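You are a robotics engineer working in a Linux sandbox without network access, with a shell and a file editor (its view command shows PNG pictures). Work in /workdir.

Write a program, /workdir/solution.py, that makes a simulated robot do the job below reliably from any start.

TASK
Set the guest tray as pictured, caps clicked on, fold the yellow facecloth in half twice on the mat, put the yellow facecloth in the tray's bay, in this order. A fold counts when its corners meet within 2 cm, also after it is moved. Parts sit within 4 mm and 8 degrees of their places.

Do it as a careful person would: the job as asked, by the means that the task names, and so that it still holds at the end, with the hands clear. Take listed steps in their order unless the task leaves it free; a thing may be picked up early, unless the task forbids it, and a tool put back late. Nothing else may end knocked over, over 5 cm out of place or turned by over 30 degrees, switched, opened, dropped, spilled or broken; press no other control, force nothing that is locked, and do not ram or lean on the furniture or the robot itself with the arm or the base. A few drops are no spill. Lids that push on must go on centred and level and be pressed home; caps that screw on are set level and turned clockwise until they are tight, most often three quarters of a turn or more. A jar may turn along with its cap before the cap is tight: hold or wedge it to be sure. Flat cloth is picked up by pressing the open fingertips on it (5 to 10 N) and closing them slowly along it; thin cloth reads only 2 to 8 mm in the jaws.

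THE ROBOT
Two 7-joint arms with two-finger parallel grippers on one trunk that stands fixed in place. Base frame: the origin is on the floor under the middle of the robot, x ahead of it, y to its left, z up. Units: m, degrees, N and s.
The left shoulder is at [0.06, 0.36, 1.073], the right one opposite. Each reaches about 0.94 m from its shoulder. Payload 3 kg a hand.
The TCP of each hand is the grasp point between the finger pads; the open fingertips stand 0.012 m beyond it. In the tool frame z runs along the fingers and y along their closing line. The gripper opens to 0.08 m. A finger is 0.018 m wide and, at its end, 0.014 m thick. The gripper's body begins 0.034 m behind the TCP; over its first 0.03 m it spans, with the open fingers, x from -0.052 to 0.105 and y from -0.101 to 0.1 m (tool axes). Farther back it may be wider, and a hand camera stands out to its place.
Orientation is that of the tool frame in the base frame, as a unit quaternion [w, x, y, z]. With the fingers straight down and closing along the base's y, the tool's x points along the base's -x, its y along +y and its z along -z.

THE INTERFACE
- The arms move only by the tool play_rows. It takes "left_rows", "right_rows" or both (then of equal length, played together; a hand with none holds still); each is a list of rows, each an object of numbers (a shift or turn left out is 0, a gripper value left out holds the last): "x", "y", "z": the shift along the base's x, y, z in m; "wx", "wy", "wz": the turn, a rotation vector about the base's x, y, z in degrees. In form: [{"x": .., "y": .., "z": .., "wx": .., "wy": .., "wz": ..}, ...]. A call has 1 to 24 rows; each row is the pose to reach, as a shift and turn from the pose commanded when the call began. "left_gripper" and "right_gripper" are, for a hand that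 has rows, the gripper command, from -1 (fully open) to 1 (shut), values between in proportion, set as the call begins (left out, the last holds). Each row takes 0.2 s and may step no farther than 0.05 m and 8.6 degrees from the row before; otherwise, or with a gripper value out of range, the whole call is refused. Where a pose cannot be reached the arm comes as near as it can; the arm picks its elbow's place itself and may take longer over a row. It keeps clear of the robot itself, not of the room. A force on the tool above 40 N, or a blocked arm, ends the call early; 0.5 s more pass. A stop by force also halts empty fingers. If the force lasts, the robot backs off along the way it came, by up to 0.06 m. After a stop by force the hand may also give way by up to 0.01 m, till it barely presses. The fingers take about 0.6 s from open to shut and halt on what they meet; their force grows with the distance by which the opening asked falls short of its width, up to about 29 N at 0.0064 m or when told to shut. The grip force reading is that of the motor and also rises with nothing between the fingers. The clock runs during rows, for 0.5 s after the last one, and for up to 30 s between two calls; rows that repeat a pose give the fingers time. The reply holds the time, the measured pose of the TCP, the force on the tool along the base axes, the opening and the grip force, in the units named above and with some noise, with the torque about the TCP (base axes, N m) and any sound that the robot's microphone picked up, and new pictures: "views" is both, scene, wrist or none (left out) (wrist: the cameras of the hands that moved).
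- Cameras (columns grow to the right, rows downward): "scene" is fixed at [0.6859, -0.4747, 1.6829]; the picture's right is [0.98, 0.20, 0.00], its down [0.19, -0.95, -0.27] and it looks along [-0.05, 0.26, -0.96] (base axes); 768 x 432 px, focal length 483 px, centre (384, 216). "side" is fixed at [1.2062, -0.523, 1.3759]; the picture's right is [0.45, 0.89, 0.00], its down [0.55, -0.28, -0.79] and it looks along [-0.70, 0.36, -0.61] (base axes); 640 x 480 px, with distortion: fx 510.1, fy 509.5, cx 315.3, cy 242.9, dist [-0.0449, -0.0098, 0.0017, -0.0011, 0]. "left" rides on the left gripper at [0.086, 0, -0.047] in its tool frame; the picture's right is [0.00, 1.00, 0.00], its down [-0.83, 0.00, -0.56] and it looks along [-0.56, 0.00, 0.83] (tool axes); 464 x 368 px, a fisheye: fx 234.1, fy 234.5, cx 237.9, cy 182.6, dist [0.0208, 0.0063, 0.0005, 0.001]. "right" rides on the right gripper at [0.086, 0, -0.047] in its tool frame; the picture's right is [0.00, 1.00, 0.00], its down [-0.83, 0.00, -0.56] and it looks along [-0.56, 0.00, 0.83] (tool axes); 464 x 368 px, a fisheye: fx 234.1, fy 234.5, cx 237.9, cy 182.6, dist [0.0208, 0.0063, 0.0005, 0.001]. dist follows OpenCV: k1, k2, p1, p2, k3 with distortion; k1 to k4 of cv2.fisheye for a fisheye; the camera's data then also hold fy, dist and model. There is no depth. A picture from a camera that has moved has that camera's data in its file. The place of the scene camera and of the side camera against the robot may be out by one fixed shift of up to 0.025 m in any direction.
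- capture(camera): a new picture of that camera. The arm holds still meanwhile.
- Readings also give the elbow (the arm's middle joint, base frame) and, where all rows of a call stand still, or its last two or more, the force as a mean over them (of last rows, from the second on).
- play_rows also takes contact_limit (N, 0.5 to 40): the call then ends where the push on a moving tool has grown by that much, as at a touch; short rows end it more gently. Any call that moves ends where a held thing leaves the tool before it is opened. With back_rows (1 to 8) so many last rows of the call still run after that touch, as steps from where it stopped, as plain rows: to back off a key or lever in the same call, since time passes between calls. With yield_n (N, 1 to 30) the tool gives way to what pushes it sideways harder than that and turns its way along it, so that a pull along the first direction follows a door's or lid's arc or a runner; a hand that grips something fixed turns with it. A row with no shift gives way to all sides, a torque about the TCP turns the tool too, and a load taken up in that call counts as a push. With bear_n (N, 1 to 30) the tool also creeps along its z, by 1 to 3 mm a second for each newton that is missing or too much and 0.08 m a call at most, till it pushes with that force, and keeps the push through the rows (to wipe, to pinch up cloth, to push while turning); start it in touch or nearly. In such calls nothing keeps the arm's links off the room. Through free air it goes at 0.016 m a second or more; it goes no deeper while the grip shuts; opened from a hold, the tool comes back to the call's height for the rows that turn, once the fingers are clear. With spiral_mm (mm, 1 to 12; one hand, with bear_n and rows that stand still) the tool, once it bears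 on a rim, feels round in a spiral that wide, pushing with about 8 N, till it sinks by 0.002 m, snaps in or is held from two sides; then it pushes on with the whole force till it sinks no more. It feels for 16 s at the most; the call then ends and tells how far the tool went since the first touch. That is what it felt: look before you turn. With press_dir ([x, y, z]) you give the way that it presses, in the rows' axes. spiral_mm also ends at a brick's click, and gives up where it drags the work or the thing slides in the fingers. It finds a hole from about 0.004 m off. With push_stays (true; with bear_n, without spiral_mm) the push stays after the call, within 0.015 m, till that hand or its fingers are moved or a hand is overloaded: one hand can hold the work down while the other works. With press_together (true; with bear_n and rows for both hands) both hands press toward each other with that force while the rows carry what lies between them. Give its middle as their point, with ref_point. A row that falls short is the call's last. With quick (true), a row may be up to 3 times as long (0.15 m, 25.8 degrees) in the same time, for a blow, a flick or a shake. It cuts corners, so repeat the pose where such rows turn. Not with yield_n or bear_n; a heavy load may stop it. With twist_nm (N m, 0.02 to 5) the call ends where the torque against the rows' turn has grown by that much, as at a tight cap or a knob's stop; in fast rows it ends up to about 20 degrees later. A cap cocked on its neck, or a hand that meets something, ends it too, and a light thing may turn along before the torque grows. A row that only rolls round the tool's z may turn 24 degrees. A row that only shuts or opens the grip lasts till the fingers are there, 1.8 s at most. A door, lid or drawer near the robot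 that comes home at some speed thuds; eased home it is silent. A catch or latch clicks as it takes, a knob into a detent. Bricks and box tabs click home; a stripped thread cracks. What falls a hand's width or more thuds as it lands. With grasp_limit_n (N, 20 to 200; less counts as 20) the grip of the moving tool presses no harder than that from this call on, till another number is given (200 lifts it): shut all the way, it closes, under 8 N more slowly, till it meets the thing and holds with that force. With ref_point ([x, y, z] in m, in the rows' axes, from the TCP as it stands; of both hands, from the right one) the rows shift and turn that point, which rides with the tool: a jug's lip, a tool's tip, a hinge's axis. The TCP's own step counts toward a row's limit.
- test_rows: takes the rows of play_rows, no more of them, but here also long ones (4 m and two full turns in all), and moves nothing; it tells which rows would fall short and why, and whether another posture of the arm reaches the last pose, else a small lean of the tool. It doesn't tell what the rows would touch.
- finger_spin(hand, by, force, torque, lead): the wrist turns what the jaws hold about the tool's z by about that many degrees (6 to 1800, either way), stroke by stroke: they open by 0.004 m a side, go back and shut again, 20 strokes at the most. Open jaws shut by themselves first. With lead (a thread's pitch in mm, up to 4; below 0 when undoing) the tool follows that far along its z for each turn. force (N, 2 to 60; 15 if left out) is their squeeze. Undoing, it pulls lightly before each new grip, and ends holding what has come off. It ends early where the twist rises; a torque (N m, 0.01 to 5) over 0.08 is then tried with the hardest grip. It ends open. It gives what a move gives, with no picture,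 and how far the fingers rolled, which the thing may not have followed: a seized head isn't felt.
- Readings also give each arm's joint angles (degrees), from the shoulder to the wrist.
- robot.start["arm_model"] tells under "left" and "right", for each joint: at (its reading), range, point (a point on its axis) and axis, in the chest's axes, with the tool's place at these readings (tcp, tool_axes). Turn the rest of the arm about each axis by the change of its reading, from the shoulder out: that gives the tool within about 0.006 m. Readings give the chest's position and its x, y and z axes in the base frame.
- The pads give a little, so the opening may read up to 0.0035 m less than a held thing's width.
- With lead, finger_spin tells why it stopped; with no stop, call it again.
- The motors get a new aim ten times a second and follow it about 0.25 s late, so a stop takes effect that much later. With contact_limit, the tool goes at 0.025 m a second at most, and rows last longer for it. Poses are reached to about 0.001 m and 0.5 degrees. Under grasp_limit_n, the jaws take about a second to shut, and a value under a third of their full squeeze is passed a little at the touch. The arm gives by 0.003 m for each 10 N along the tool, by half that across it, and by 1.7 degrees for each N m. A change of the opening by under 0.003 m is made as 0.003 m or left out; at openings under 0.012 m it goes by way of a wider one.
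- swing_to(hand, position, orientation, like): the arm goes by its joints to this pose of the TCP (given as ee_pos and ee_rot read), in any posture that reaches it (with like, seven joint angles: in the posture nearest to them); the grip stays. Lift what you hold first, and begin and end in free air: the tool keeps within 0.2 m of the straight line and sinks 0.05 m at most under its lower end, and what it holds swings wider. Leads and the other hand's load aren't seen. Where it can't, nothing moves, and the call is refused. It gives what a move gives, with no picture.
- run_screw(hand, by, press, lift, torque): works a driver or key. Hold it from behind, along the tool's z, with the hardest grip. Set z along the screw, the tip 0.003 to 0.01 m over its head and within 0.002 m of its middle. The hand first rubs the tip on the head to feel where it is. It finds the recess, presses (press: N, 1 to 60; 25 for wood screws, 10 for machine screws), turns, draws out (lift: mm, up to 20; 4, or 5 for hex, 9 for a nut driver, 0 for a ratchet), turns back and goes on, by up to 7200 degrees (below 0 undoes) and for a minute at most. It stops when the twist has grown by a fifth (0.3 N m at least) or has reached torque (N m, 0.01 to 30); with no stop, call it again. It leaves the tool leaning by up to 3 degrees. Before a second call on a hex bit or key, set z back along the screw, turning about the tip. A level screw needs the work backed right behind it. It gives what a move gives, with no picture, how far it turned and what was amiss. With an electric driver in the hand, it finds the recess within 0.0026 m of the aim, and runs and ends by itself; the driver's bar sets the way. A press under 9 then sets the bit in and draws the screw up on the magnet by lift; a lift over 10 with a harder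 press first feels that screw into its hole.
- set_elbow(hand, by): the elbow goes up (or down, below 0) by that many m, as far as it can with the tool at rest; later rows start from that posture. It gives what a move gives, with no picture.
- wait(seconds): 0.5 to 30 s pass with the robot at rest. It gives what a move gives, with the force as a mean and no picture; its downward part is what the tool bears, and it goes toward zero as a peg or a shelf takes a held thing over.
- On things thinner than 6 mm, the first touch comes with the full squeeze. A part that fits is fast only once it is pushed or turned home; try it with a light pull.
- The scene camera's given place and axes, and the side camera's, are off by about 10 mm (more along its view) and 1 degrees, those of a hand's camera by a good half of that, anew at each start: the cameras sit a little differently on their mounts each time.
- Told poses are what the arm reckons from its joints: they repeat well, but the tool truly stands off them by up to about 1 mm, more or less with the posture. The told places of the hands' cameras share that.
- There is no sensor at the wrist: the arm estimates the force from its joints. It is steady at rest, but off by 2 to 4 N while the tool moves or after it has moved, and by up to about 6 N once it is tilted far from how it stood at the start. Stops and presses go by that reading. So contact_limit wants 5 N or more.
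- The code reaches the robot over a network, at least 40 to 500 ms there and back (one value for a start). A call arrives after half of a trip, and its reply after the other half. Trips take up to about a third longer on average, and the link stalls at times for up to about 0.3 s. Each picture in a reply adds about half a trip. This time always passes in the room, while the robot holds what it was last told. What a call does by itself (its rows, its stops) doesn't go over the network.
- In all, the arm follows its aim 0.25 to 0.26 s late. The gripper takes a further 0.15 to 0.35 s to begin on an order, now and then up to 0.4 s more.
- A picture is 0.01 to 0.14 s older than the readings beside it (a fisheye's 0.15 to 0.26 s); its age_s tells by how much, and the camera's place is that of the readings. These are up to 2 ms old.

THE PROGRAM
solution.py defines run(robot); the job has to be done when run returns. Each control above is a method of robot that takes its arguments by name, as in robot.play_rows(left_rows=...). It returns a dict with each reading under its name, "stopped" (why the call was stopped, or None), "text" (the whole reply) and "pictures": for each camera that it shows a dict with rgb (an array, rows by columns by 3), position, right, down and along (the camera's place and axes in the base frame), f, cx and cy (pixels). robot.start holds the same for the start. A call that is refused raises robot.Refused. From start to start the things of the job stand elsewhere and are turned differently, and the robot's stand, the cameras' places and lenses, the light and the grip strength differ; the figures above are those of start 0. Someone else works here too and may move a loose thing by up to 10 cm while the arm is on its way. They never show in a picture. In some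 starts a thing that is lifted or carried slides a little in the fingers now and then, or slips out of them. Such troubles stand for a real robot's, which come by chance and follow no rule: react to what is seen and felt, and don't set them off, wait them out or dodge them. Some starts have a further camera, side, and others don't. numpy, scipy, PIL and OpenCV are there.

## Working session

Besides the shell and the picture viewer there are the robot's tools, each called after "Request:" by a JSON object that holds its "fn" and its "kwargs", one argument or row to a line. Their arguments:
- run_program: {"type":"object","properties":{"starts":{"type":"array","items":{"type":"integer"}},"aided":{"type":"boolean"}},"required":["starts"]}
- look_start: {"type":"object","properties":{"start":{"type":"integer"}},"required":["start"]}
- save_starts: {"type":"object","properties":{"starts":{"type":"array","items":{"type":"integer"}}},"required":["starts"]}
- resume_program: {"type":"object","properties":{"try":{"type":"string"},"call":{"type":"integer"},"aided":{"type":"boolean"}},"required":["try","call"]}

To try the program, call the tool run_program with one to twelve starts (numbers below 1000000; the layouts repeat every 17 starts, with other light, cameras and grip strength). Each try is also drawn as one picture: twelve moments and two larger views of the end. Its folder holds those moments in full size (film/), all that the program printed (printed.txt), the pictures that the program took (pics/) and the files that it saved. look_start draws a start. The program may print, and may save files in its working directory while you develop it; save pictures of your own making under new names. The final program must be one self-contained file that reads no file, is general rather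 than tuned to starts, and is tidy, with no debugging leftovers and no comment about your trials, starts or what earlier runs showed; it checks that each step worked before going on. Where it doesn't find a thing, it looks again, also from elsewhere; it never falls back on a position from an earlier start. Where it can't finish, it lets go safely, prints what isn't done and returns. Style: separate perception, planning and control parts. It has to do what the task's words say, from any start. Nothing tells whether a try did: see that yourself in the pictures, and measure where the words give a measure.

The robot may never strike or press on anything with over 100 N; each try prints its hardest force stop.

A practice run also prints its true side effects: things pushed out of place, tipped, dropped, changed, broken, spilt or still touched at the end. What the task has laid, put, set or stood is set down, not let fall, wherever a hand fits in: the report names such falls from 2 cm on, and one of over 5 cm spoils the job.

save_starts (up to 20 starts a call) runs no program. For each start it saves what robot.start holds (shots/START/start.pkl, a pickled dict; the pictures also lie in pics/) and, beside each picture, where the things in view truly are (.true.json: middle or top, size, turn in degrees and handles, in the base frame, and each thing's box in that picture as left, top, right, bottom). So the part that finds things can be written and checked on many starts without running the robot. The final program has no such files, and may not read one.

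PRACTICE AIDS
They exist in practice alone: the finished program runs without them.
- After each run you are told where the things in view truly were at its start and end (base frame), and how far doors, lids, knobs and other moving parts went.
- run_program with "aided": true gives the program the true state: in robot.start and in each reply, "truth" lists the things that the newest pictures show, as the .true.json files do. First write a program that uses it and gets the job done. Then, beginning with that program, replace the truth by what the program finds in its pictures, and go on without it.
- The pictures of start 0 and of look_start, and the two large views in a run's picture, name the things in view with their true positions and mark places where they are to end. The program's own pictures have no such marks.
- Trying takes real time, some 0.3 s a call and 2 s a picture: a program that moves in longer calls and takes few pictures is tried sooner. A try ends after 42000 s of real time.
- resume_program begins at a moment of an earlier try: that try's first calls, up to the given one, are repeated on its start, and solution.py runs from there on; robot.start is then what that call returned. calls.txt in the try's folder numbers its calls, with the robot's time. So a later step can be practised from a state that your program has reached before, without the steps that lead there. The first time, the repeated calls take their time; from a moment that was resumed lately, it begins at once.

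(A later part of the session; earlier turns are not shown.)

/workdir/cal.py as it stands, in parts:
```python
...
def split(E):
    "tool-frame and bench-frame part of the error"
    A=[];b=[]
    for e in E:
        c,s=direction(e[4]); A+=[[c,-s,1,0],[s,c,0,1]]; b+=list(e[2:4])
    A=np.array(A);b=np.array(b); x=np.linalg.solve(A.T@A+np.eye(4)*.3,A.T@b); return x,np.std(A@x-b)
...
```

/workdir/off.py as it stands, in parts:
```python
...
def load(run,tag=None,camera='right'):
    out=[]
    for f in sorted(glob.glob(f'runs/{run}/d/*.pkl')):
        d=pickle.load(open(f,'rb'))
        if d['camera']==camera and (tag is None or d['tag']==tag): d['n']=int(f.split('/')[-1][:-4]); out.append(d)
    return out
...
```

```bash
cd /workdir && cat lg.py; ls runs | tail -14; grep -n "swing_to" runs/040_*/log.txt | cut -c1-330
```

```text
"lg.py 40_0 from to [width]: compact log, positions in the bench frame (mm)"
import sys,re,glob,pickle,numpy as np
a,s=sys.argv[1].split('_'); r='runs/%03d_start%s'%(int(a),s); lo,hi=int(sys.argv[2]),int(sys.argv[3]); W=int(sys.argv[4]) if len(sys.argv)>4 else 200
o,A=pickle.load(open(sorted(glob.glob(r+'/d/*.pkl'))[-1],'rb'))['bench']; n=0
for l in open(r+'/log.txt'):
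    if m:=re.match(r' #(\d+)',l): n=int(m[1])
    if lo<=n<=hi and not l.startswith('    miss'):
        l=re.sub(r'\b([lr]) (\[[-\d., ]+\])',lambda m:m[1]+str(((np.array(eval(m[2]))-o)@A*1000).round().astype(int).tolist()).replace(' ',''),l)
        l=re.sub(r"swing_to t=(\S+) \{'hand': '(\w+)'.*?\}",r'swing \2 t=\1',l); l=re.sub(r'F\[(.*?)\]',lambda m:'F'+','.join(str(round(float(x))) for x in m[1].split(',')),l)
        l=l.replace('the commanded pose is now the measured one','').replace('_gripper','').replace("'",'').replace('stopped in ','').replace('the force on the tool','force')
        if 'STOP' in l: h,t=l.split('STOP',1); l=h+'STOP'+t[:len(t)//2+1][:130]
        print(l.rstrip()[:W])
039_start8
039_start9
040_start0
040_start1
040_start10
040_start12
040_start13
040_start14
040_start16
040_start2
040_start3
040_start7
040_start8
040_start9
runs/040_start0/log.txt:107: #58 swing_to t=138.2 {'hand': 'right', 'position': [0.6094672221390437, -0.3358972771200659, 0.99], 'orientation': [np.float64(0.0), np.float64(0.9810014345820661), np.float64(-0.19400047770025802), np.float64(0.0)], 'like': [2.5221123840439645, 10, 0, 120, 0, 50, np.float64(-155.10520721237276)]} r 
runs/040_start0/log.txt:881: #388 swing_to t=967.0 {'hand': 'right', 'position': [0.3858980733543392, 0.08308784631398258, 0.99], 'orientation': [np.float64(0.0), np.float64(0.9241299947281415), np.float64(-0.38207820252373104), np.float64(0.0)], 'like': [53.67067512559811, 10, 0, 120, 0, 50, np.float64(-81.40438317641663)]} r [
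runs/040_start0/log.txt:1151: #501 swing_to t=1254.5 {'hand': 'left', 'position': [0.6036836916946298, 0.44421253971997676, 0.99], 'orientation': [np.float64(0.0), np.float64(-0.07700208090997698), np.float64(0.9970309320856265), np.float64(0.0)], 'like': [-8.828497923981757, 10, 0, 120, 0, 50, np.float64(0.004033769393119613)]}
runs/040_start0/log.txt:1209: #522 swing_to t=1303.6 {'hand': 'left', 'position': [0.6037213622870374, 0.44342134137563627, 0.99], 'orientation': [np.float64(0.0), np.float64(-0.07799735798487802), np.float64(0.9969535656926951), np.float64(0.0)], 'like': [-8.734556878976207, 10, 0, 120, 0, 50, np.float64(0.21236922652320622)]} 
runs/040_start0/log.txt:1268: #544 swing_to t=1356.4 {'hand': 'left', 'position': [0.6037454302945988, 0.44326453754325323, 0.99], 'orientation': [np.float64(0.0), np.float64(-0.07799417124937547), np.float64(0.9969538150040467), np.float64(0.0)], 'like': [-8.718030672517898, 10, 0, 120, 0, 50, np.float64(0.22852914416293046)]} 
runs/040_start0/log.txt:1274: #547 swing_to t=1365.8 {'hand': 'right', 'position': [0.5728613609934562, -0.16116336015671084, 0.99], 'orientation': [np.float64(0.0), np.float64(0.7090498555389989), np.float64(-0.7051583526840797), np.float64(0.0)], 'like': [21.204818839224345, 10, 0, 120, 0, 50, np.float64(-69.11050407502762)]} 
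runs/040_start0/log.txt:1330: #568 swing_to t=1417.6 {'hand': 'left', 'position': [0.6039113147563514, 0.4430634182051447, 0.99], 'orientation': [np.float64(0.0), np.float64(-0.07700231056051897), np.float64(0.9970309143493703), np.float64(0.0)], 'like': [-8.697467256422158, 10, 0, 120, 0, 50, np.float64(0.13509083133331679)]} l
runs/040_start0/log.txt:1917: #805 swing_to t=1974.5 {'hand': 'right', 'position': [0.5284694355699939, -0.07177713960935161, 0.99], 'orientation': [np.float64(0.0), np.float64(-0.6089574816410784), np.float64(0.7932028653209441), np.float64(0.0)], 'like': [31.615976448919326, 10, 0, 120, 0, 50, np.float64(-43.41234398069954)]} 
runs/040_start0/log.txt:2092: #874 swing_to t=2129.9 {'hand': 'right', 'position': [0.5822231396450241, -0.18712019479643488, 0.99], 'orientation': [np.float64(0.0), np.float64(-0.5018272210859981), np.float64(0.864967883899226), np.float64(0.0)], 'like': [18.320185271816968, 10, 0, 120, 0, 50, np.float64(-41.9217382950155)]} r 
runs/040_start1/log.txt:131: #70 swing_to t=174.7 {'hand': 'right', 'position': [0.5967326446275378, -0.23835052602973059, 0.99], 'orientation': [np.float64(0.0), np.float64(0.9943621926902293), np.float64(-0.10603692634304035), np.float64(0.0)], 'like': [12.799765006368403, 10, 0, 120, 0, 50, np.float64(-155.02641178951933)]} r
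runs/040_start1/log.txt:437: #198 swing_to t=482.8 {'hand': 'right', 'position': [0.5570749045204892, -0.12448178279926932, 0.99], 'orientation': [np.float64(0.0), np.float64(0.9996082531435181), np.float64(0.027988216223336037), np.float64(0.0)], 'like': [25.36585736696611, 10, 0, 120, 0, 50, np.float64(-157.84177483531153)]} r
runs/040_start1/log.txt:601: #279 swing_to t=684.9 {'hand': 'right', 'position': [0.5688567621930092, -0.1508912566948392, 0.99], 'orientation': [np.float64(0.0), np.float64(0.9976097521955875), np.float64(-0.06909979974108943), np.float64(0.0)], 'like': [22.357193800127277, 10, 0, 120, 0, 50, np.float64(-149.7182375181569)]} r 
runs/040_start1/log.txt:802: REFUSED swing_to it found no way there; nothing moved
runs/040_start1/log.txt:983: #441 swing_to t=1080.0 {'hand': 'right', 'position': [0.496688797119083, -0.02563060177299649, 0.99], 'orientation': [np.float64(0.0), np.float64(-0.6538831345281974), np.float64(0.7565955632830391), np.float64(0.0)], 'like': [37.44101479799002, 10, 0, 120, 0, 50, np.float64(-44.22902011520819)]} r [
runs/040_start10/log.txt:285: #137 swing_to t=307.3 {'hand': 'right', 'position': [0.6098197708444462, -0.35303103656704526, 0.99], 'orientation': [np.float64(0.0), np.float64(0.9765646020295388), np.float64(-0.21522448295416768), np.float64(0.0)], 'like': [0.726630326858924, 10, 0, 120, 0, 50, np.float64(-154.41597456285757)]} 
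runs/040_start10/log.txt:975: #407 swing_to t=920.0 {'hand': 'left', 'position': [0.6037965389143488, 0.4417101888199523, 0.99], 'orientation': [np.float64(0.0), np.float64(-0.07899406360345132), np.float64(0.9968750864152509), np.float64(0.0)], 'like': [-8.543716247402415, 10, 0, 120, 0, 50, np.float64(0.5177774174385377)]} l [
runs/040_start10/log.txt:1260: #511 swing_to t=1166.4 {'hand': 'right', 'position': [0.5130733062457058, -0.048336793146294174, 0.99], 'orientation': [np.float64(0.0), np.float64(-0.6343906473537434), np.float64(0.773012617329173), np.float64(0.0)], 'like': [34.51767040752699, 10, 0, 120, 0, 50, np.float64(-44.231938710650766)]}
runs/040_start10/log.txt:1312: #530 swing_to t=1214.0 {'hand': 'left', 'position': [0.6038057112053928, 0.4423125048847195, 0.99], 'orientation': [np.float64(0.0), np.float64(-0.07800266923769894), np.float64(0.9969531501488895), np.float64(0.0)], 'like': [-8.6071714161545, 10, 0, 120, 0, 50, np.float64(0.3403651740143232)]} l [
runs/040_start12/log.txt:593: #257 swing_to t=559.2 {'hand': 'right', 'position': [0.6075535270863832, -0.41388985420369906, 0.99], 'orientation': [np.float64(0.0), np.float64(0.8608318583428147), np.float64(-0.5088894886535349), np.float64(0.0)], 'like': [-5.62295113957336, 10, 0, 120, 0, 50, np.float64(-124.44317631025908)]} r
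runs/040_start12/log.txt:1027: #433 swing_to t=967.4 {'hand': 'left', 'position': [0.603604931064431, 0.44437567803730876, 0.99], 'orientation': [np.float64(0.0), np.float64(-0.07898839389886846), np.float64(0.9968755356759825), np.float64(0.0)], 'like': [-8.814069812061689, 10, 0, 120, 0, 50, np.float64(0.24677211601721183)]} l
runs/040_start12/log.txt:1391: #570 swing_to t=1263.0 {'hand': 'left', 'position': [0.6036511940210909, 0.44407677939910756, 0.99], 'orientation': [np.float64(0.0), np.float64(-0.07600718551923034), np.float64(0.9971072699310969), np.float64(0.0)], 'like': [-8.782561540051915, 10, 0, 120, 0, 50, np.float64(-0.06437157516819525)]
runs/040_start12/log.txt:1748: #704 swing_to t=1557.7 {'hand': 'left', 'position': [0.6039105294263631, 0.44303889431927557, 0.99], 'orientation': [np.float64(0.0), np.float64(-0.0770024636616343), np.float64(0.9970309025251117), np.float64(0.0)], 'like': [-8.67317404787974, 10, 0, 120, 0, 50, np.float64(0.1594016362163586)]} l 
runs/040_start12/log.txt:1976: #786 swing_to t=1746.0 {'hand': 'left', 'position': [0.6036140911966809, 0.4436686535275451, 0.99], 'orientation': [np.float64(0.0), np.float64(-0.07501402724556976), np.float64(0.9971824786449073), np.float64(0.0)], 'like': [-8.739543446722223, 10, 0, 120, 0, 50, np.float64(-0.13548689260440483)]}
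runs/040_start13/log.txt:295: #138 swing_to t=311.4 {'hand': 'right', 'position': [0.6041578265808237, -0.27837775881453897, 0.99], 'orientation': [np.float64(0.0), np.float64(0.9845918840301846), np.float64(-0.17486801280363343), np.float64(0.0)], 'like': [8.545617945351921, 10, 0, 120, 0, 50, np.float64(-151.3124273293961)]} r
runs/040_start13/log.txt:827: #350 swing_to t=774.1 {'hand': 'left', 'position': [0.6035632488879683, 0.44369871547500994, 0.99], 'orientation': [np.float64(0.0), np.float64(-0.07799994759157651), np.float64(0.9969533630896239), np.float64(0.0)], 'like': [-8.774332906158747, 10, 0, 120, 0, 50, np.float64(0.17289085322266828)]} l
runs/040_start13/log.txt:987: #409 swing_to t=901.2 {'hand': 'left', 'position': [0.603845890653862, 0.44184661613319326, 0.99], 'orientation': [np.float64(0.0), np.float64(-0.0789891426613661), np.float64(0.9968754763467814), np.float64(0.0)], 'like': [-8.579158212380548, 10, 0, 120, 0, 50, np.float64(0.4817697864879733)]} l [0
runs/040_start13/log.txt:1321: #532 swing_to t=1167.2 {'hand': 'right', 'position': [0.5027163396651548, -0.03385318663500453, 0.99], 'orientation': [np.float64(0.0), np.float64(-0.6554890148073031), np.float64(0.7552047083188446), np.float64(0.0)], 'like': [36.395654740059484, 10, 0, 120, 0, 50, np.float64(-45.5178253676353)]} 
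runs/040_start13/log.txt:1378: #553 swing_to t=1216.1 {'hand': 'left', 'position': [0.6037464517254298, 0.44250306062054123, 0.99], 'orientation': [np.float64(0.0), np.float64(-0.0779987073114762), np.float64(0.9969534601262682), np.float64(0.0)], 'like': [-8.648322903187477, 10, 0, 120, 0, 50, np.float64(0.2987582962421129)]} l
runs/040_start14/log.txt:115: #62 swing_to t=126.5 {'hand': 'right', 'position': [0.4872847048013551, -0.013743679882399107, 0.99], 'orientation': [np.float64(0.0), np.float64(0.9952850092836502), np.float64(0.0969935580089957), np.float64(0.0)], 'like': [39.030047006940805, 10, 0, 120, 0, 50, np.float64(-152.10209751256923)]} r
runs/040_start14/log.txt:950: #407 swing_to t=846.9 {'hand': 'left', 'position': [0.6037444326158881, 0.44261633453693433, 0.99], 'orientation': [np.float64(0.0), np.float64(-0.07799629573836117), np.float64(0.9969536487977232), np.float64(0.0)], 'like': [-8.649721608037055, 10, 0, 120, 0, 50, np.float64(0.297082401024225)]} l [
runs/040_start14/log.txt:997: #426 swing_to t=887.6 {'hand': 'left', 'position': [0.6036140432033141, 0.4435689657237984, 0.99], 'orientation': [np.float64(0.0), np.float64(-0.07700140184219145), np.float64(0.9970309845307403), np.float64(0.0)], 'like': [-8.739576351550795, 10, 0, 120, 0, 50, np.float64(0.0928772946626033)]} l [
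runs/040_start14/log.txt:1069: #452 swing_to t=942.9 {'hand': 'left', 'position': [0.6034513582775718, 0.4446204537110408, 0.99], 'orientation': [np.float64(0.0), np.float64(-0.0760121145045997), np.float64(0.9971068941936665), np.float64(0.0)], 'like': [-8.85041753002389, 10, 0, 120, 0, 50, np.float64(-0.1316611063033406)]} l [
runs/040_start14/log.txt:1082: #459 swing_to t=951.6 {'hand': 'right', 'position': [0.49589928771264025, -0.02460201107995158, 0.99], 'orientation': [np.float64(0.0), np.float64(-0.6537026642450271), np.float64(0.7567514960401156), np.float64(0.0)], 'like': [37.57609314546153, 10, 0, 120, 0, 50, np.float64(-44.06661112883143)]} 
runs/040_start14/log.txt:1119: #473 swing_to t=984.3 {'hand': 'left', 'position': [0.6038581152461593, 0.4420655444738542, 0.99], 'orientation': [np.float64(0.0), np.float64(-0.07600749105594283), np.float64(0.9971072466406915), np.float64(0.0)], 'like': [-8.570617168338316, 10, 0, 120, 0, 50, np.float64(0.14760791004792218)]} l
runs/040_start16/log.txt:924: #394 swing_to t=862.2 {'hand': 'left', 'position': [0.6036285367049863, 0.4434746313558521, 0.99], 'orientation': [np.float64(0.0), np.float64(-0.07799463632613589), np.float64(0.9969537786198285), np.float64(0.0)], 'like': [-8.729633839672289, 10, 0, 120, 0, 50, np.float64(0.21697943371958672)]} l 
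runs/040_start16/log.txt:1202: #500 swing_to t=1096.1 {'hand': 'right', 'position': [0.5159559647215871, -0.05242211029593348, 0.99], 'orientation': [np.float64(0.0), np.float64(-0.3827852150807298), np.float64(0.9238373661611655), np.float64(0.0)], 'like': [34.00273845536563, 10, 0, 120, 0, 50, np.float64(-11.009886249277926)]}
runs/040_start2/log.txt:94: #51 swing_to t=107.8 {'hand': 'right', 'position': [0.38522739520751, 0.08368025589294881, 0.99], 'orientation': [np.float64(0.0), np.float64(0.7110977147718416), np.float64(-0.7030931944246543), np.float64(0.0)], 'like': [53.75735130069421, 10, 0, 120, 0, 50, np.float64(-36.891246186876714)]} r [0.38
runs/040_start2/log.txt:689: #297 swing_to t=623.9 {'hand': 'right', 'position': [0.5281793939132535, -0.07143092152496486, 0.99], 'orientation': [np.float64(0.0), np.float64(-0.6106631446144012), np.float64(0.7918904746299521), np.float64(0.0)], 'like': [31.633865072258374, 10, 0, 120, 0, 50, np.float64(-43.64107112303196)]} r 
runs/040_start3/log.txt:49: #29 swing_to t=45.6 {'hand': 'right', 'position': [0.5322239021408874, -0.07783442364920924, 0.99], 'orientation': [np.float64(0.0), np.float64(-0.7007584009062339), np.float64(0.7133986708421443), np.float64(0.0)], 'like': [30.84148659494622, 10, 0, 120, 0, 50, np.float64(-58.134278053602856)]} r [0.
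runs/040_start3/log.txt:106: #57 swing_to t=119.9 {'hand': 'right', 'position': [0.6097716869992433, -0.365580636093346, 0.99], 'orientation': [np.float64(0.0), np.float64(0.5421738242181671), np.float64(0.8402663532075102), np.float64(0.0)], 'like': [-0.5813679671330192, 10, 0, 120, 0, 50, np.float64(65.08211891916031)]} r [0.6
runs/040_start3/log.txt:296: #140 swing_to t=294.5 {'hand': 'right', 'position': [0.6097797902502069, -0.3455723500274693, 0.99], 'orientation': [np.float64(0.0), np.float64(0.9688882947579626), np.float64(-0.24749842884553305), np.float64(0.0)], 'like': [1.4829438729074695, 10, 0, 120, 0, 50, np.float64(-149.85799347995032)]} r
runs/040_start3/log.txt:910: #380 swing_to t=808.9 {'hand': 'left', 'position': [0.6034046244888347, 0.444920045243444, 0.99], 'orientation': [np.float64(0.0), np.float64(-0.07799857526648214), np.float64(0.9969534704570714), np.float64(0.0)], 'like': [-8.88200465880999, 10, 0, 120, 0, 50, np.float64(0.06506136313913657)]} l [0.
runs/040_start3/log.txt:1077: #444 swing_to t=954.9 {'hand': 'right', 'position': [0.5739666534112321, -0.16472416299015905, 0.99], 'orientation': [np.float64(0.0), np.float64(0.38670986391235734), np.float64(0.9222014319837537), np.float64(0.0)], 'like': [20.79632348109766, 10, 0, 120, 0, 50, np.float64(66.29618707923937)]} r [
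runs/040_start3/log.txt:1245: #505 swing_to t=1093.6 {'hand': 'left', 'position': [0.6039963429830904, 0.4410430676925795, 0.99], 'orientation': [np.float64(0.0), np.float64(-0.07700169816209), np.float64(0.9970309616457026), np.float64(0.0)], 'like': [-8.473446056527337, 10, 0, 120, 0, 50, np.float64(0.3590416465609678)]} l [0.
runs/040_start7/log.txt:111: #60 swing_to t=126.2 {'hand': 'right', 'position': [0.48697758605501085, -0.01356196806324235, 0.99], 'orientation': [np.float64(0.0), np.float64(0.9954339053436538), np.float64(0.09545333986970676), np.float64(0.0)], 'like': [39.041810495698655, 10, 0, 120, 0, 50, np.float64(-151.91301520566265)]} r
runs/040_start7/log.txt:438: #197 swing_to t=421.8 {'hand': 'right', 'position': [0.5451899958597883, -0.100794105165892, 0.99], 'orientation': [np.float64(0.0), np.float64(0.33637088329435605), np.float64(0.9417295943484917), np.float64(0.0)], 'like': [28.117640032432405, 10, 0, 120, 0, 50, np.float64(67.42948448326845)]} r [0.
runs/040_start7/log.txt:463: #210 swing_to t=452.0 {'hand': 'right', 'position': [0.56875178345169, -0.15077269570102758, 0.99], 'orientation': [np.float64(0.0), np.float64(0.9978066239074143), np.float64(-0.06619623317446262), np.float64(0.0)], 'like': [22.348696508475513, 10, 0, 120, 0, 50, np.float64(-150.06022308700005)]} r 
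runs/040_start7/log.txt:1044: #445 swing_to t=971.3 {'hand': 'right', 'position': [0.5430564926722048, -0.09720767973798433, 0.99], 'orientation': [np.float64(0.0), np.float64(-1.0755273186282006e-16), np.float64(1.0), np.float64(0.0)], 'like': [28.542090011323978, 10, 0, 120, 0, 50, np.float64(28.542090011323978)]} r [0.5435, -
runs/040_start8/log.txt:146: #76 swing_to t=152.8 {'hand': 'right', 'position': [0.4641058627148128, 0.013293087204141171, 0.99], 'orientation': [np.float64(0.0), np.float64(0.9917585207581957), np.float64(0.12812117898113212), np.float64(0.0)], 'like': [42.714923642829405, 10, 0, 120, 0, 50, np.float64(-152.00714814878677)]} r 
runs/040_start8/log.txt:453: #206 swing_to t=429.8 {'hand': 'right', 'position': [0.3939999471197129, 0.0773768862879958, 0.99], 'orientation': [np.float64(0.0), np.float64(0.9999971565575705), np.float64(-0.0023847173362433463), np.float64(0.0)], 'like': [52.65987312114822, 10, 0, 120, 0, 50, np.float64(-127.0668581424469)]} r 
runs/040_start8/log.txt:1634: #689 swing_to t=1405.5 {'hand': 'left', 'position': [0.603380753088818, 0.445072658196561, 0.99], 'orientation': [np.float64(0.0), np.float64(-0.07799243431841967), np.float64(0.9969539508869438), np.float64(0.0)], 'like': [-8.898096296102096, 10, 0, 120, 0, 50, np.float64(0.04826387480818539)]} l [
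runs/040_start8/log.txt:1648: #695 swing_to t=1416.3 {'hand': 'right', 'position': [0.46583662658577935, 0.011209688075991278, 0.99], 'orientation': [np.float64(0.0), np.float64(-0.6853171570268687), np.float64(0.728244735157495), np.float64(0.0)], 'like': [42.448458731783205, 10, 0, 120, 0, 50, np.float64(-44.07265098340678)]} 
runs/040_start8/log.txt:1705: #716 swing_to t=1462.0 {'hand': 'left', 'position': [0.6031728473446144, 0.4463901493663735, 0.99], 'orientation': [np.float64(0.0), np.float64(-0.07800189403435996), np.float64(0.9969532108013156), np.float64(0.0)], 'like': [-9.037043231717604, 10, 0, 120, 0, 50, np.float64(-0.08959574478944887)]} 
runs/040_start8/log.txt:1773: #741 swing_to t=1515.9 {'hand': 'left', 'position': [0.603453451218158, 0.44460701128791363, 0.99], 'orientation': [np.float64(0.0), np.float64(-0.07600718551923075), np.float64(0.9971072699310968), np.float64(0.0)], 'like': [-8.849000305433776, 10, 0, 120, 0, 50, np.float64(-0.13081034054999563)]} 
runs/040_start8/log.txt:1841: #766 swing_to t=1571.2 {'hand': 'left', 'position': [0.603392675535851, 0.44509647153846715, 0.99], 'orientation': [np.float64(0.0), np.float64(-0.0779962957383613), np.float64(0.9969536487977232), np.float64(0.0)], 'like': [-8.89006302285145, 10, 0, 120, 0, 50, np.float64(0.05674098620983159)]} l [
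runs/040_start8/log.txt:1909: #791 swing_to t=1621.9 {'hand': 'left', 'position': [0.6037036268959675, 0.4430841316166568, 0.99], 'orientation': [np.float64(0.0), np.float64(-0.07700140184219159), np.float64(0.9970309845307403), np.float64(0.0)], 'like': [-8.677941148252586, 10, 0, 120, 0, 50, np.float64(0.15451249796080901)]} l
runs/040_start8/log.txt:1977: #816 swing_to t=1673.2 {'hand': 'left', 'position': [0.6032118416401125, 0.44551165261898124, 0.99], 'orientation': [np.float64(0.0), np.float64(-0.07700064621938787), np.float64(0.997031042887731), np.float64(0.0)], 'like': [-8.944388184697317, 10, 0, 120, 0, 50, np.float64(-0.11202138432313014)]} 
runs/040_start8/log.txt:2049: #841 swing_to t=1725.8 {'hand': 'left', 'position': [0.6032269409224248, 0.4454156617247677, 0.99], 'orientation': [np.float64(0.0), np.float64(-0.07302022560954045), np.float64(0.9973304601043387), np.float64(0.0)], 'like': [-8.934265459125442, 10, 0, 120, 0, 50, np.float64(-0.5593102132212682)]} l
runs/040_start8/log.txt:2117: #866 swing_to t=1776.2 {'hand': 'left', 'position': [0.6030217637729027, 0.44733478155331813, 0.99], 'orientation': [np.float64(0.0), np.float64(-0.07998143942305797), np.float64(0.9967963529968474), np.float64(0.0)], 'like': [-9.136700186935656, 10, 0, 120, 0, 50, np.float64(0.03829756190438616)]} 
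runs/040_start8/log.txt:2131: #872 swing_to t=1784.7 {'hand': 'right', 'position': [0.4663887933352153, 0.010485681599887955, 0.99], 'orientation': [np.float64(0.0), np.float64(-0.68357753185833), np.float64(0.7298779061860098), np.float64(0.0)], 'like': [42.33223371955367, 10, 0, 120, 0, 50, np.float64(-43.915447327910506)]} r 
runs/040_start8/log.txt:2188: #893 swing_to t=1828.9 {'hand': 'left', 'position': [0.6027124076290121, 0.4487266896820325, 0.99], 'orientation': [np.float64(0.0), np.float64(-0.07402261211167574), np.float64(0.9972565632254141), np.float64(0.0)], 'like': [-9.273039326586797, 10, 0, 120, 0, 50, np.float64(-0.7829073338043582)]} l
runs/040_start8/log.txt:2256: #918 swing_to t=1881.1 {'hand': 'left', 'position': [0.6038559093514079, 0.44254085578830565, 0.99], 'orientation': [np.float64(0.0), np.float64(-0.07501274244724583), np.float64(0.9971825752942853), np.float64(0.0)], 'like': [-8.64176829792666, 10, 0, 120, 0, 50, np.float64(-0.037859386832050035)]}
runs/040_start8/log.txt:2324: #943 swing_to t=1932.1 {'hand': 'left', 'position': [0.6033272296546358, 0.4459475273424493, 0.99], 'orientation': [np.float64(0.0), np.float64(-0.07898942055855339), np.float64(0.996875454327081), np.float64(0.0)], 'like': [-9.000904067695302, 10, 0, 120, 0, 50, np.float64(0.06005587565681658)]} l 
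runs/040_start8/log.txt:2392: #968 swing_to t=1984.4 {'hand': 'left', 'position': [0.6030995446284378, 0.44737282168370457, 0.99], 'orientation': [np.float64(0.0), np.float64(-0.07898981294179956), np.float64(0.9968754232357319), np.float64(0.0)], 'like': [-9.15126549384226, 10, 0, 120, 0, 50, np.float64(-0.09026044574972047)]} 
runs/040_start8/log.txt:2462: #994 swing_to t=2038.0 {'hand': 'left', 'position': [0.6034463213085568, 0.4441083126359247, 0.99], 'orientation': [np.float64(0.0), np.float64(-0.07401028392660579), np.float64(0.9972574782237048), np.float64(0.0)], 'like': [-8.78588547623616, 10, 0, 120, 0, 50, np.float64(-0.2971700750823061)]} l 
runs/040_start8/log.txt:2530: #1019 swing_to t=2092.4 {'hand': 'left', 'position': [0.6032388171555632, 0.44524008303249835, 0.99], 'orientation': [np.float64(0.0), np.float64(-0.07799403915278069), np.float64(0.9969538253382825), np.float64(0.0)], 'like': [-8.926295501391905, 10, 0, 120, 0, 50, np.float64(0.020249131882788873)]
runs/040_start8/log.txt:2598: #1044 swing_to t=2145.7 {'hand': 'left', 'position': [0.6034374422033373, 0.44618302965339035, 0.99], 'orientation': [np.float64(0.0), np.float64(-0.0799833272600973), np.float64(0.9967962015178449), np.float64(0.0)], 'like': [-8.99410136998631, 10, 0, 120, 0, 50, np.float64(0.18111340433273426)]} l
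runs/040_start9/log.txt:1019: #431 swing_to t=887.1 {'hand': 'left', 'position': [0.6033438378801907, 0.4455081112065252, 0.99], 'orientation': [np.float64(0.0), np.float64(-0.08097692486415224), np.float64(0.996715976414317), np.float64(0.0)], 'like': [-8.9229240466575, 10, 0, 120, 0, 50, np.float64(0.36651916361049075)]} l [0.
runs/040_start9/log.txt:1207: #502 swing_to t=1036.4 {'hand': 'left', 'position': [0.6036504571029307, 0.44353174960226394, 0.99], 'orientation': [np.float64(0.0), np.float64(-0.0789937072651766), np.float64(0.9968751146520328), np.float64(0.0)], 'like': [-8.714575107829717, 10, 0, 120, 0, 50, np.float64(0.3468775956526713)]} l 
runs/040_start9/log.txt:1261: #524 swing_to t=1085.7 {'hand': 'right', 'position': [0.5514939037423889, -0.11295238995674409, 0.99], 'orientation': [np.float64(0.0), np.float64(0.38026651652454824), np.float64(0.9248769520375593), np.float64(0.0)], 'like': [26.667606364055104, 10, 0, 120, 0, 50, np.float64(71.36799092120377)]} r
runs/040_start9/log.txt:1394: #572 swing_to t=1191.8 {'hand': 'left', 'position': [0.603573131631656, 0.4440346620924447, 0.99], 'orientation': [np.float64(0.0), np.float64(-0.0740191360146823), np.float64(0.997256821236957), np.float64(0.0)], 'like': [-8.767581244553014, 10, 0, 120, 0, 50, np.float64(-0.27784867889590714)]} l [
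runs/040_start9/log.txt:1489: #612 swing_to t=1267.1 {'hand': 'right', 'position': [0.5241337309767955, -0.0645497730470729, 0.99], 'orientation': [np.float64(0.0), np.float64(-0.3841639555952377), np.float64(0.9232648889790082), np.float64(0.0)], 'like': [32.467328264720464, 10, 0, 120, 0, 50, np.float64(-12.716366552871989)]} 
```

```bash
cd /workdir && grep -n -B3 "no fold plan\|flat but no fold" runs/040_*/log.txt | cut -c1-300 | grep -v miss | head -70
```

```text
runs/040_start10/log.txt-1138-> flaps [123. 131.   8.] [126. 131.   9.]
runs/040_start10/log.txt-1139-> M across False
runs/040_start10/log.txt-1140- #467 test right hand would fall short: row 4, 5, 6, 7, 8, 9, 10, 11, 12, 13 (row 4: joint 7 at its end (1 is at the shoulder); short by 0.011 m and 93.0 degrees
runs/040_start10/log.txt:1141:> no fold plan False
--
runs/040_start12/log.txt-1857-> flaps [122. 129.   7.] [124. 129.   5.]
runs/040_start12/log.txt-1858-> M across False
runs/040_start12/log.txt-1859- #745 test right hand would fall short: row 4, 5, 6, 7, 8, 9, 10, 11, 12, 13 (row 4: joint 7 at its end (1 is at the shoulder); short by 0.012 m and 99.0 degrees
runs/040_start12/log.txt:1860:> no fold plan False
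--
runs/040_start12/log.txt-2032-> flaps [117. 131.  14.] [126. 131.   9.]
runs/040_start12/log.txt-2033-> M across False
runs/040_start12/log.txt-2034- #809 test right hand would fall short: row 8, 9, 10, 11, 12, 13 (row 8: joint 7 at its end (1 is at the shoulder); short by 0.009 m and 91.0 degrees; another po
runs/040_start12/log.txt:2035:> no fold plan False
--
runs/040_start13/log.txt-1025-> flaps [121. 131.  10.] [129. 129.  10.]
runs/040_start13/log.txt-1026-> M across False
runs/040_start13/log.txt-1027- #426 test right hand would fall short: row 9, 10, 11, 12, 13 (row 9: joint 7 at its end (1 is at the shoulder); short by 0.008 m and 86.0 degrees; another postu
runs/040_start13/log.txt:1028:> no fold plan False
--
runs/040_start13/log.txt-1198-> flaps [122. 131.   9.] [127. 132.  11.]
runs/040_start13/log.txt-1199-> M across False
runs/040_start13/log.txt-1200- #489 test right hand would fall short: row 8, 9, 10, 11, 12, 13 (row 8: joint 7 at its end (1 is at the shoulder); short by 0.009 m and 90.0 degrees; another po
runs/040_start13/log.txt:1201:> no fold plan False
--
runs/040_start14/log.txt-1009-> flaps [127. 132.  11.] [127. 132.  11.]
runs/040_start14/log.txt-1010-> M across False
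runs/040_start14/log.txt-1011- #432 test right hand would fall short: row 10, 11, 12, 13 (row 10: joint 7 at its end (1 is at the shoulder); short by 0.003 m and 34.0 degrees; another posture
runs/040_start14/log.txt:1012:> no fold plan False
--
runs/040_start16/log.txt-936-> flaps [121. 131.  10.] [125. 130.   7.]
runs/040_start16/log.txt-937-> M across False
runs/040_start16/log.txt-938- #400 test right hand would fall short: row 4, 5, 6, 7, 8, 9, 10, 11, 12, 13 (row 4: joint 7 at its end (1 is at the shoulder); short by 0.012 m and 103.0 degree
runs/040_start16/log.txt:939:> no fold plan False
--
runs/040_start3/log.txt-1082-> flaps [126. 132.  10.] [128. 133.  13.]
runs/040_start3/log.txt-1083-> M across False
runs/040_start3/log.txt-1084- #447 test right hand would fall short: row 7, 8, 9, 10, 11, 12, 13 (row 7: joint 7 at its end (1 is at the shoulder); short by 0.008 m and 85.0 degrees; another
runs/040_start3/log.txt:1085:> no fold plan False
--
runs/040_start3/log.txt-1257-> flaps [124. 131.   7.] [130. 131.  13.]
runs/040_start3/log.txt-1258-> M across False
runs/040_start3/log.txt-1259- #511 test right hand would fall short: row 8, 9, 10, 11, 12, 13 (row 8: joint 7 at its end (1 is at the shoulder); short by 0.008 m and 83.0 degrees; another po
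runs/040_start3/log.txt:1260:> no fold plan False
--
runs/040_start8/log.txt-1165- #522 capture right look 3
runs/040_start8/log.txt-1166-> CLOTH sight area 1.02 true [[153, 91, 6], [132, -162, 5], [-123, -149, 12], [-102, 99, 9]] open 0.99
runs/040_start8/log.txt:1167:> flat but no fold False
--
runs/040_start8/log.txt-1320- #579 capture right look 6
runs/040_start8/log.txt-1321-> CLOTH sight area 1.05 true [[-122, -152, 13], [134, -136, 7], [116, 119, 8], [-138, 99, 16]] open 1.0
runs/040_start8/log.txt:1322:> flat but no fold False
--
runs/040_start8/log.txt-1383- #601 capture right look 7
runs/040_start8/log.txt-1384-> CLOTH sight area 1.03 true [[134, -137, 6], [-125, -149, 9], [-141, 102, 13], [105, 117, 6]] open 1.0
runs/040_start8/log.txt:1385:> flat but no fold False
--
runs/040_start8/log.txt-1446- #623 capture right look 8
runs/040_start8/log.txt-1447-> CLOTH sight area 1.05 true [[-122, -154, 11], [130, -134, 8], [118, 120, 6], [-137, 100, 17]] open 1.0
runs/040_start8/log.txt:1448:> flat but no fold False
--
runs/040_start8/log.txt-1509- #645 capture right look 9
runs/040_start8/log.txt-1510-> CLOTH sight area 1.04 true [[137, -140, 6], [-121, -154, 10], [-138, 98, 16], [114, 115, 6]] open 1.0
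runs/040_start8/log.txt:1511:> flat but no fold False
--
runs/040_start8/log.txt-1572- #667 capture right look 10
runs/040_start8/log.txt-1573-> CLOTH sight area 1.05 true [[-124, -149, 11], [134, -137, 6], [120, 117, 6], [-133, 104, 18]] open 1.0
runs/040_start8/log.txt:1574:> flat but no fold False
--
runs/040_start8/log.txt-1640- #692 capture right look 11
```

```bash
cd /workdir && cat > /tmp/a.py <<'E'
import pickle,glob,numpy as np
for s in range(17):
    d=pickle.load(open(f'shots/{s}/start.pkl','rb')); print(s,d['left_ee_pos'],d['left_joint angles'],d['right_ee_pos'])
print([ (round(a),round(b)) for a,b in d['arm_model']['left']['range']])
for r in ('040_start0','040_start9'):
    last=None
    for f in sorted(glob.glob(f'runs/{r}/d/*.pkl'),key=lambda f:int(f.split('/')[-1][:-4])):
        x=pickle.load(open(f,'rb'))['reading']; j=[round(v) for v in x['left_joint angles']]
        if j!=last and (last is None or np.abs(np.subtract(j,last)).max()>3): print(r,f[-8:],j,x['left_ee_pos'],x['left_elbow']); last=j
E
./py /tmp/a.py; grep -h "swing_to" runs/040_*/log.txt | grep -c STOP;  grep -h "swing_to" runs/0[34]*/log.txt | grep "'right'" | grep STOP | sed 's/{.*}//' | cut -c1-200
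```

```text
0 [0.4084, 0.0426, 1.0772] [35.4, -13.3, 6.6, 132.4, 1.7, 60.8, 40.9] [0.4109, -0.3873, 1.0078]
1 [0.5607, 0.1262, 1.0898] [20.6, 0.1, 4.5, 115.6, -0.1, 64.4, 25.1] [0.4932, -0.3493, 1.0733]
2 [0.4824, 0.0534, 1.0139] [27.1, -0.6, 8.9, 128.2, 0.2, 52.3, 35.8] [0.5551, -0.3904, 1.0473]
3 [0.4798, -0.0711, 1.0139] [47.2, 12.3, -1.5, 111.3, 0.4, 56.3, 45.5] [0.3598, -0.5195, 1.0319]
4 [0.6106, 0.127, 0.9957] [18.5, 13.0, 4.7, 113.2, -1.3, 53.8, 23.8] [0.4565, -0.2627, 0.9904]
5 [0.546, 0.1042, 1.0886] [21.5, -0.5, 6.2, 116.4, 0.1, 64.1, 27.7] [0.4364, -0.3783, 1.0477]
6 [0.4794, -0.0752, 1.0152] [42.9, 12.7, 3.3, 110.4, -0.9, 56.8, 46.7] [0.3855, -0.4954, 1.0122]
7 [0.479, 0.0764, 1.0458] [29.6, -5.5, 4.4, 128.9, 0.5, 56.6, 33.7] [0.4651, -0.3182, 0.992]
8 [0.6485, 0.1765, 1.016] [12.5, 14.7, 5.2, 107.6, -1.6, 57.8, 18.4] [0.6098, -0.2994, 0.984]
9 [0.6217, 0.0243, 1.0793] [26.9, 18.5, 4.6, 92.5, -1.6, 69.1, 31.8] [0.4392, -0.3884, 1.0471]
10 [0.4816, -0.0597, 1.0308] [40.2, 10.2, 4.9, 111.6, -1.0, 58.3, 45.6] [0.4019, -0.4886, 1.0764]
11 [0.5927, -0.0075, 1.0606] [28.8, 17.9, 6.7, 96.3, -2.3, 65.9, 36.1] [0.5046, -0.4603, 1.0161]
12 [0.4826, 0.0578, 1.0436] [29.4, -3.1, 6.1, 126.5, 0.5, 56.6, 35.4] [0.3755, -0.3643, 1.0558]
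13 [0.4839, 0.0383, 0.991] [29.5, 2.9, 7.7, 127.6, -0.6, 49.5, 37.6] [0.3832, -0.3589, 1.0541]
14 [0.5516, 0.1478, 1.0732] [17.3, -2.1, 6.0, 120.7, 0.3, 61.3, 23.2] [0.5269, -0.3967, 1.0536]
15 [0.4799, 0.0707, 1.0371] [29.2, -4.2, 5.3, 128.8, 0.4, 55.5, 34.2] [0.4018, -0.3503, 1.0549]
16 [0.6137, 0.0114, 1.0259] [27.3, 20.7, 5.6, 97.3, -2.2, 62.0, 33.6] [0.3944, -0.4115, 1.026]
[(-164, 164), (-99, 99), (-164, 164), (6, 174), (-164, 164), (-33, 179), (-209, 119)]
040_start0 /001.pkl [35, -13, 7, 132, 2, 61, 41] [0.4084, 0.0426, 1.0772] [0.0601, 0.3481, 1.399]
040_start0 /005.pkl [14, -59, -18, 160, -16, 79, 16] [0.3198, 0.4, 1.0998] [-0.16, 0.438, 1.3011]
040_start0 /441.pkl [-26, -58, 14, 160, 12, 78, -13] [0.3198, 0.4002, 1.1005] [-0.1351, 0.241, 1.3059]
040_start0 /504.pkl [-135, 75, 142, 157, -37, 93, 40] [0.3202, 0.4002, 1.1006] [-0.106, 0.5999, 1.2191]
040_start0 /571.pkl [-12, -56, 2, 160, 2, 76, -2] [0.3202, 0.4011, 1.0997] [-0.152, 0.3119, 1.317]
040_start0 /681.pkl [4, -57, -10, 160, -9, 77, 9] [0.3201, 0.3999, 1.1002] [-0.1598, 0.39, 1.3119]
040_start0 /784.pkl [-10, -56, 1, 160, 1, 77, -1] [0.3198, 0.3997, 1.1005] [-0.1539, 0.3199, 1.316]
040_start0 /823.pkl [0, -57, -7, 160, -6, 77, 6] [0.3192, 0.3998, 1.1001] [-0.1601, 0.3689, 1.3141]
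040_start9 /001.pkl [27, 18, 5, 92, -2, 69, 32] [0.6217, 0.0243, 1.0793] [0.216, 0.2729, 1.346]
040_start9 /005.pkl [7, -58, -13, 159, -11, 78, 11] [0.321, 0.4001, 1.1004] [-0.159, 0.4059, 1.311]
040_start9 /382.pkl [-8, -56, -1, 159, -1, 77, 1] [0.321, 0.4018, 1.0998] [-0.1519, 0.334, 1.3201]
040_start9 /451.pkl [-23, -58, 12, 160, 10, 78, -10] [0.3199, 0.3991, 1.1004] [-0.1391, 0.2561, 1.3102]
040_start9 /505.pkl [-12, -56, 2, 160, 2, 76, -2] [0.3206, 0.4005, 1.0995] [-0.1518, 0.3121, 1.3172]
040_start9 /522.pkl [-27, -59, 15, 160, 13, 78, -13] [0.3198, 0.3994, 1.1001] [-0.1329, 0.2359, 1.306]
040_start9 /549.pkl [-32, -60, 18, 160, 16, 79, -17] [0.3199, 0.4007, 1.0997] [-0.1239, 0.2149, 1.3009]
040_start9 /575.pkl [-11, -56, 2, 160, 2, 76, -2] [0.3203, 0.3999, 1.0999] [-0.1531, 0.315, 1.316]
040_start9 /591.pkl [-30, -59, 17, 159, 15, 79, -15] [0.32, 0.3998, 1.0998] [-0.1281, 0.226, 1.3039]
21
```

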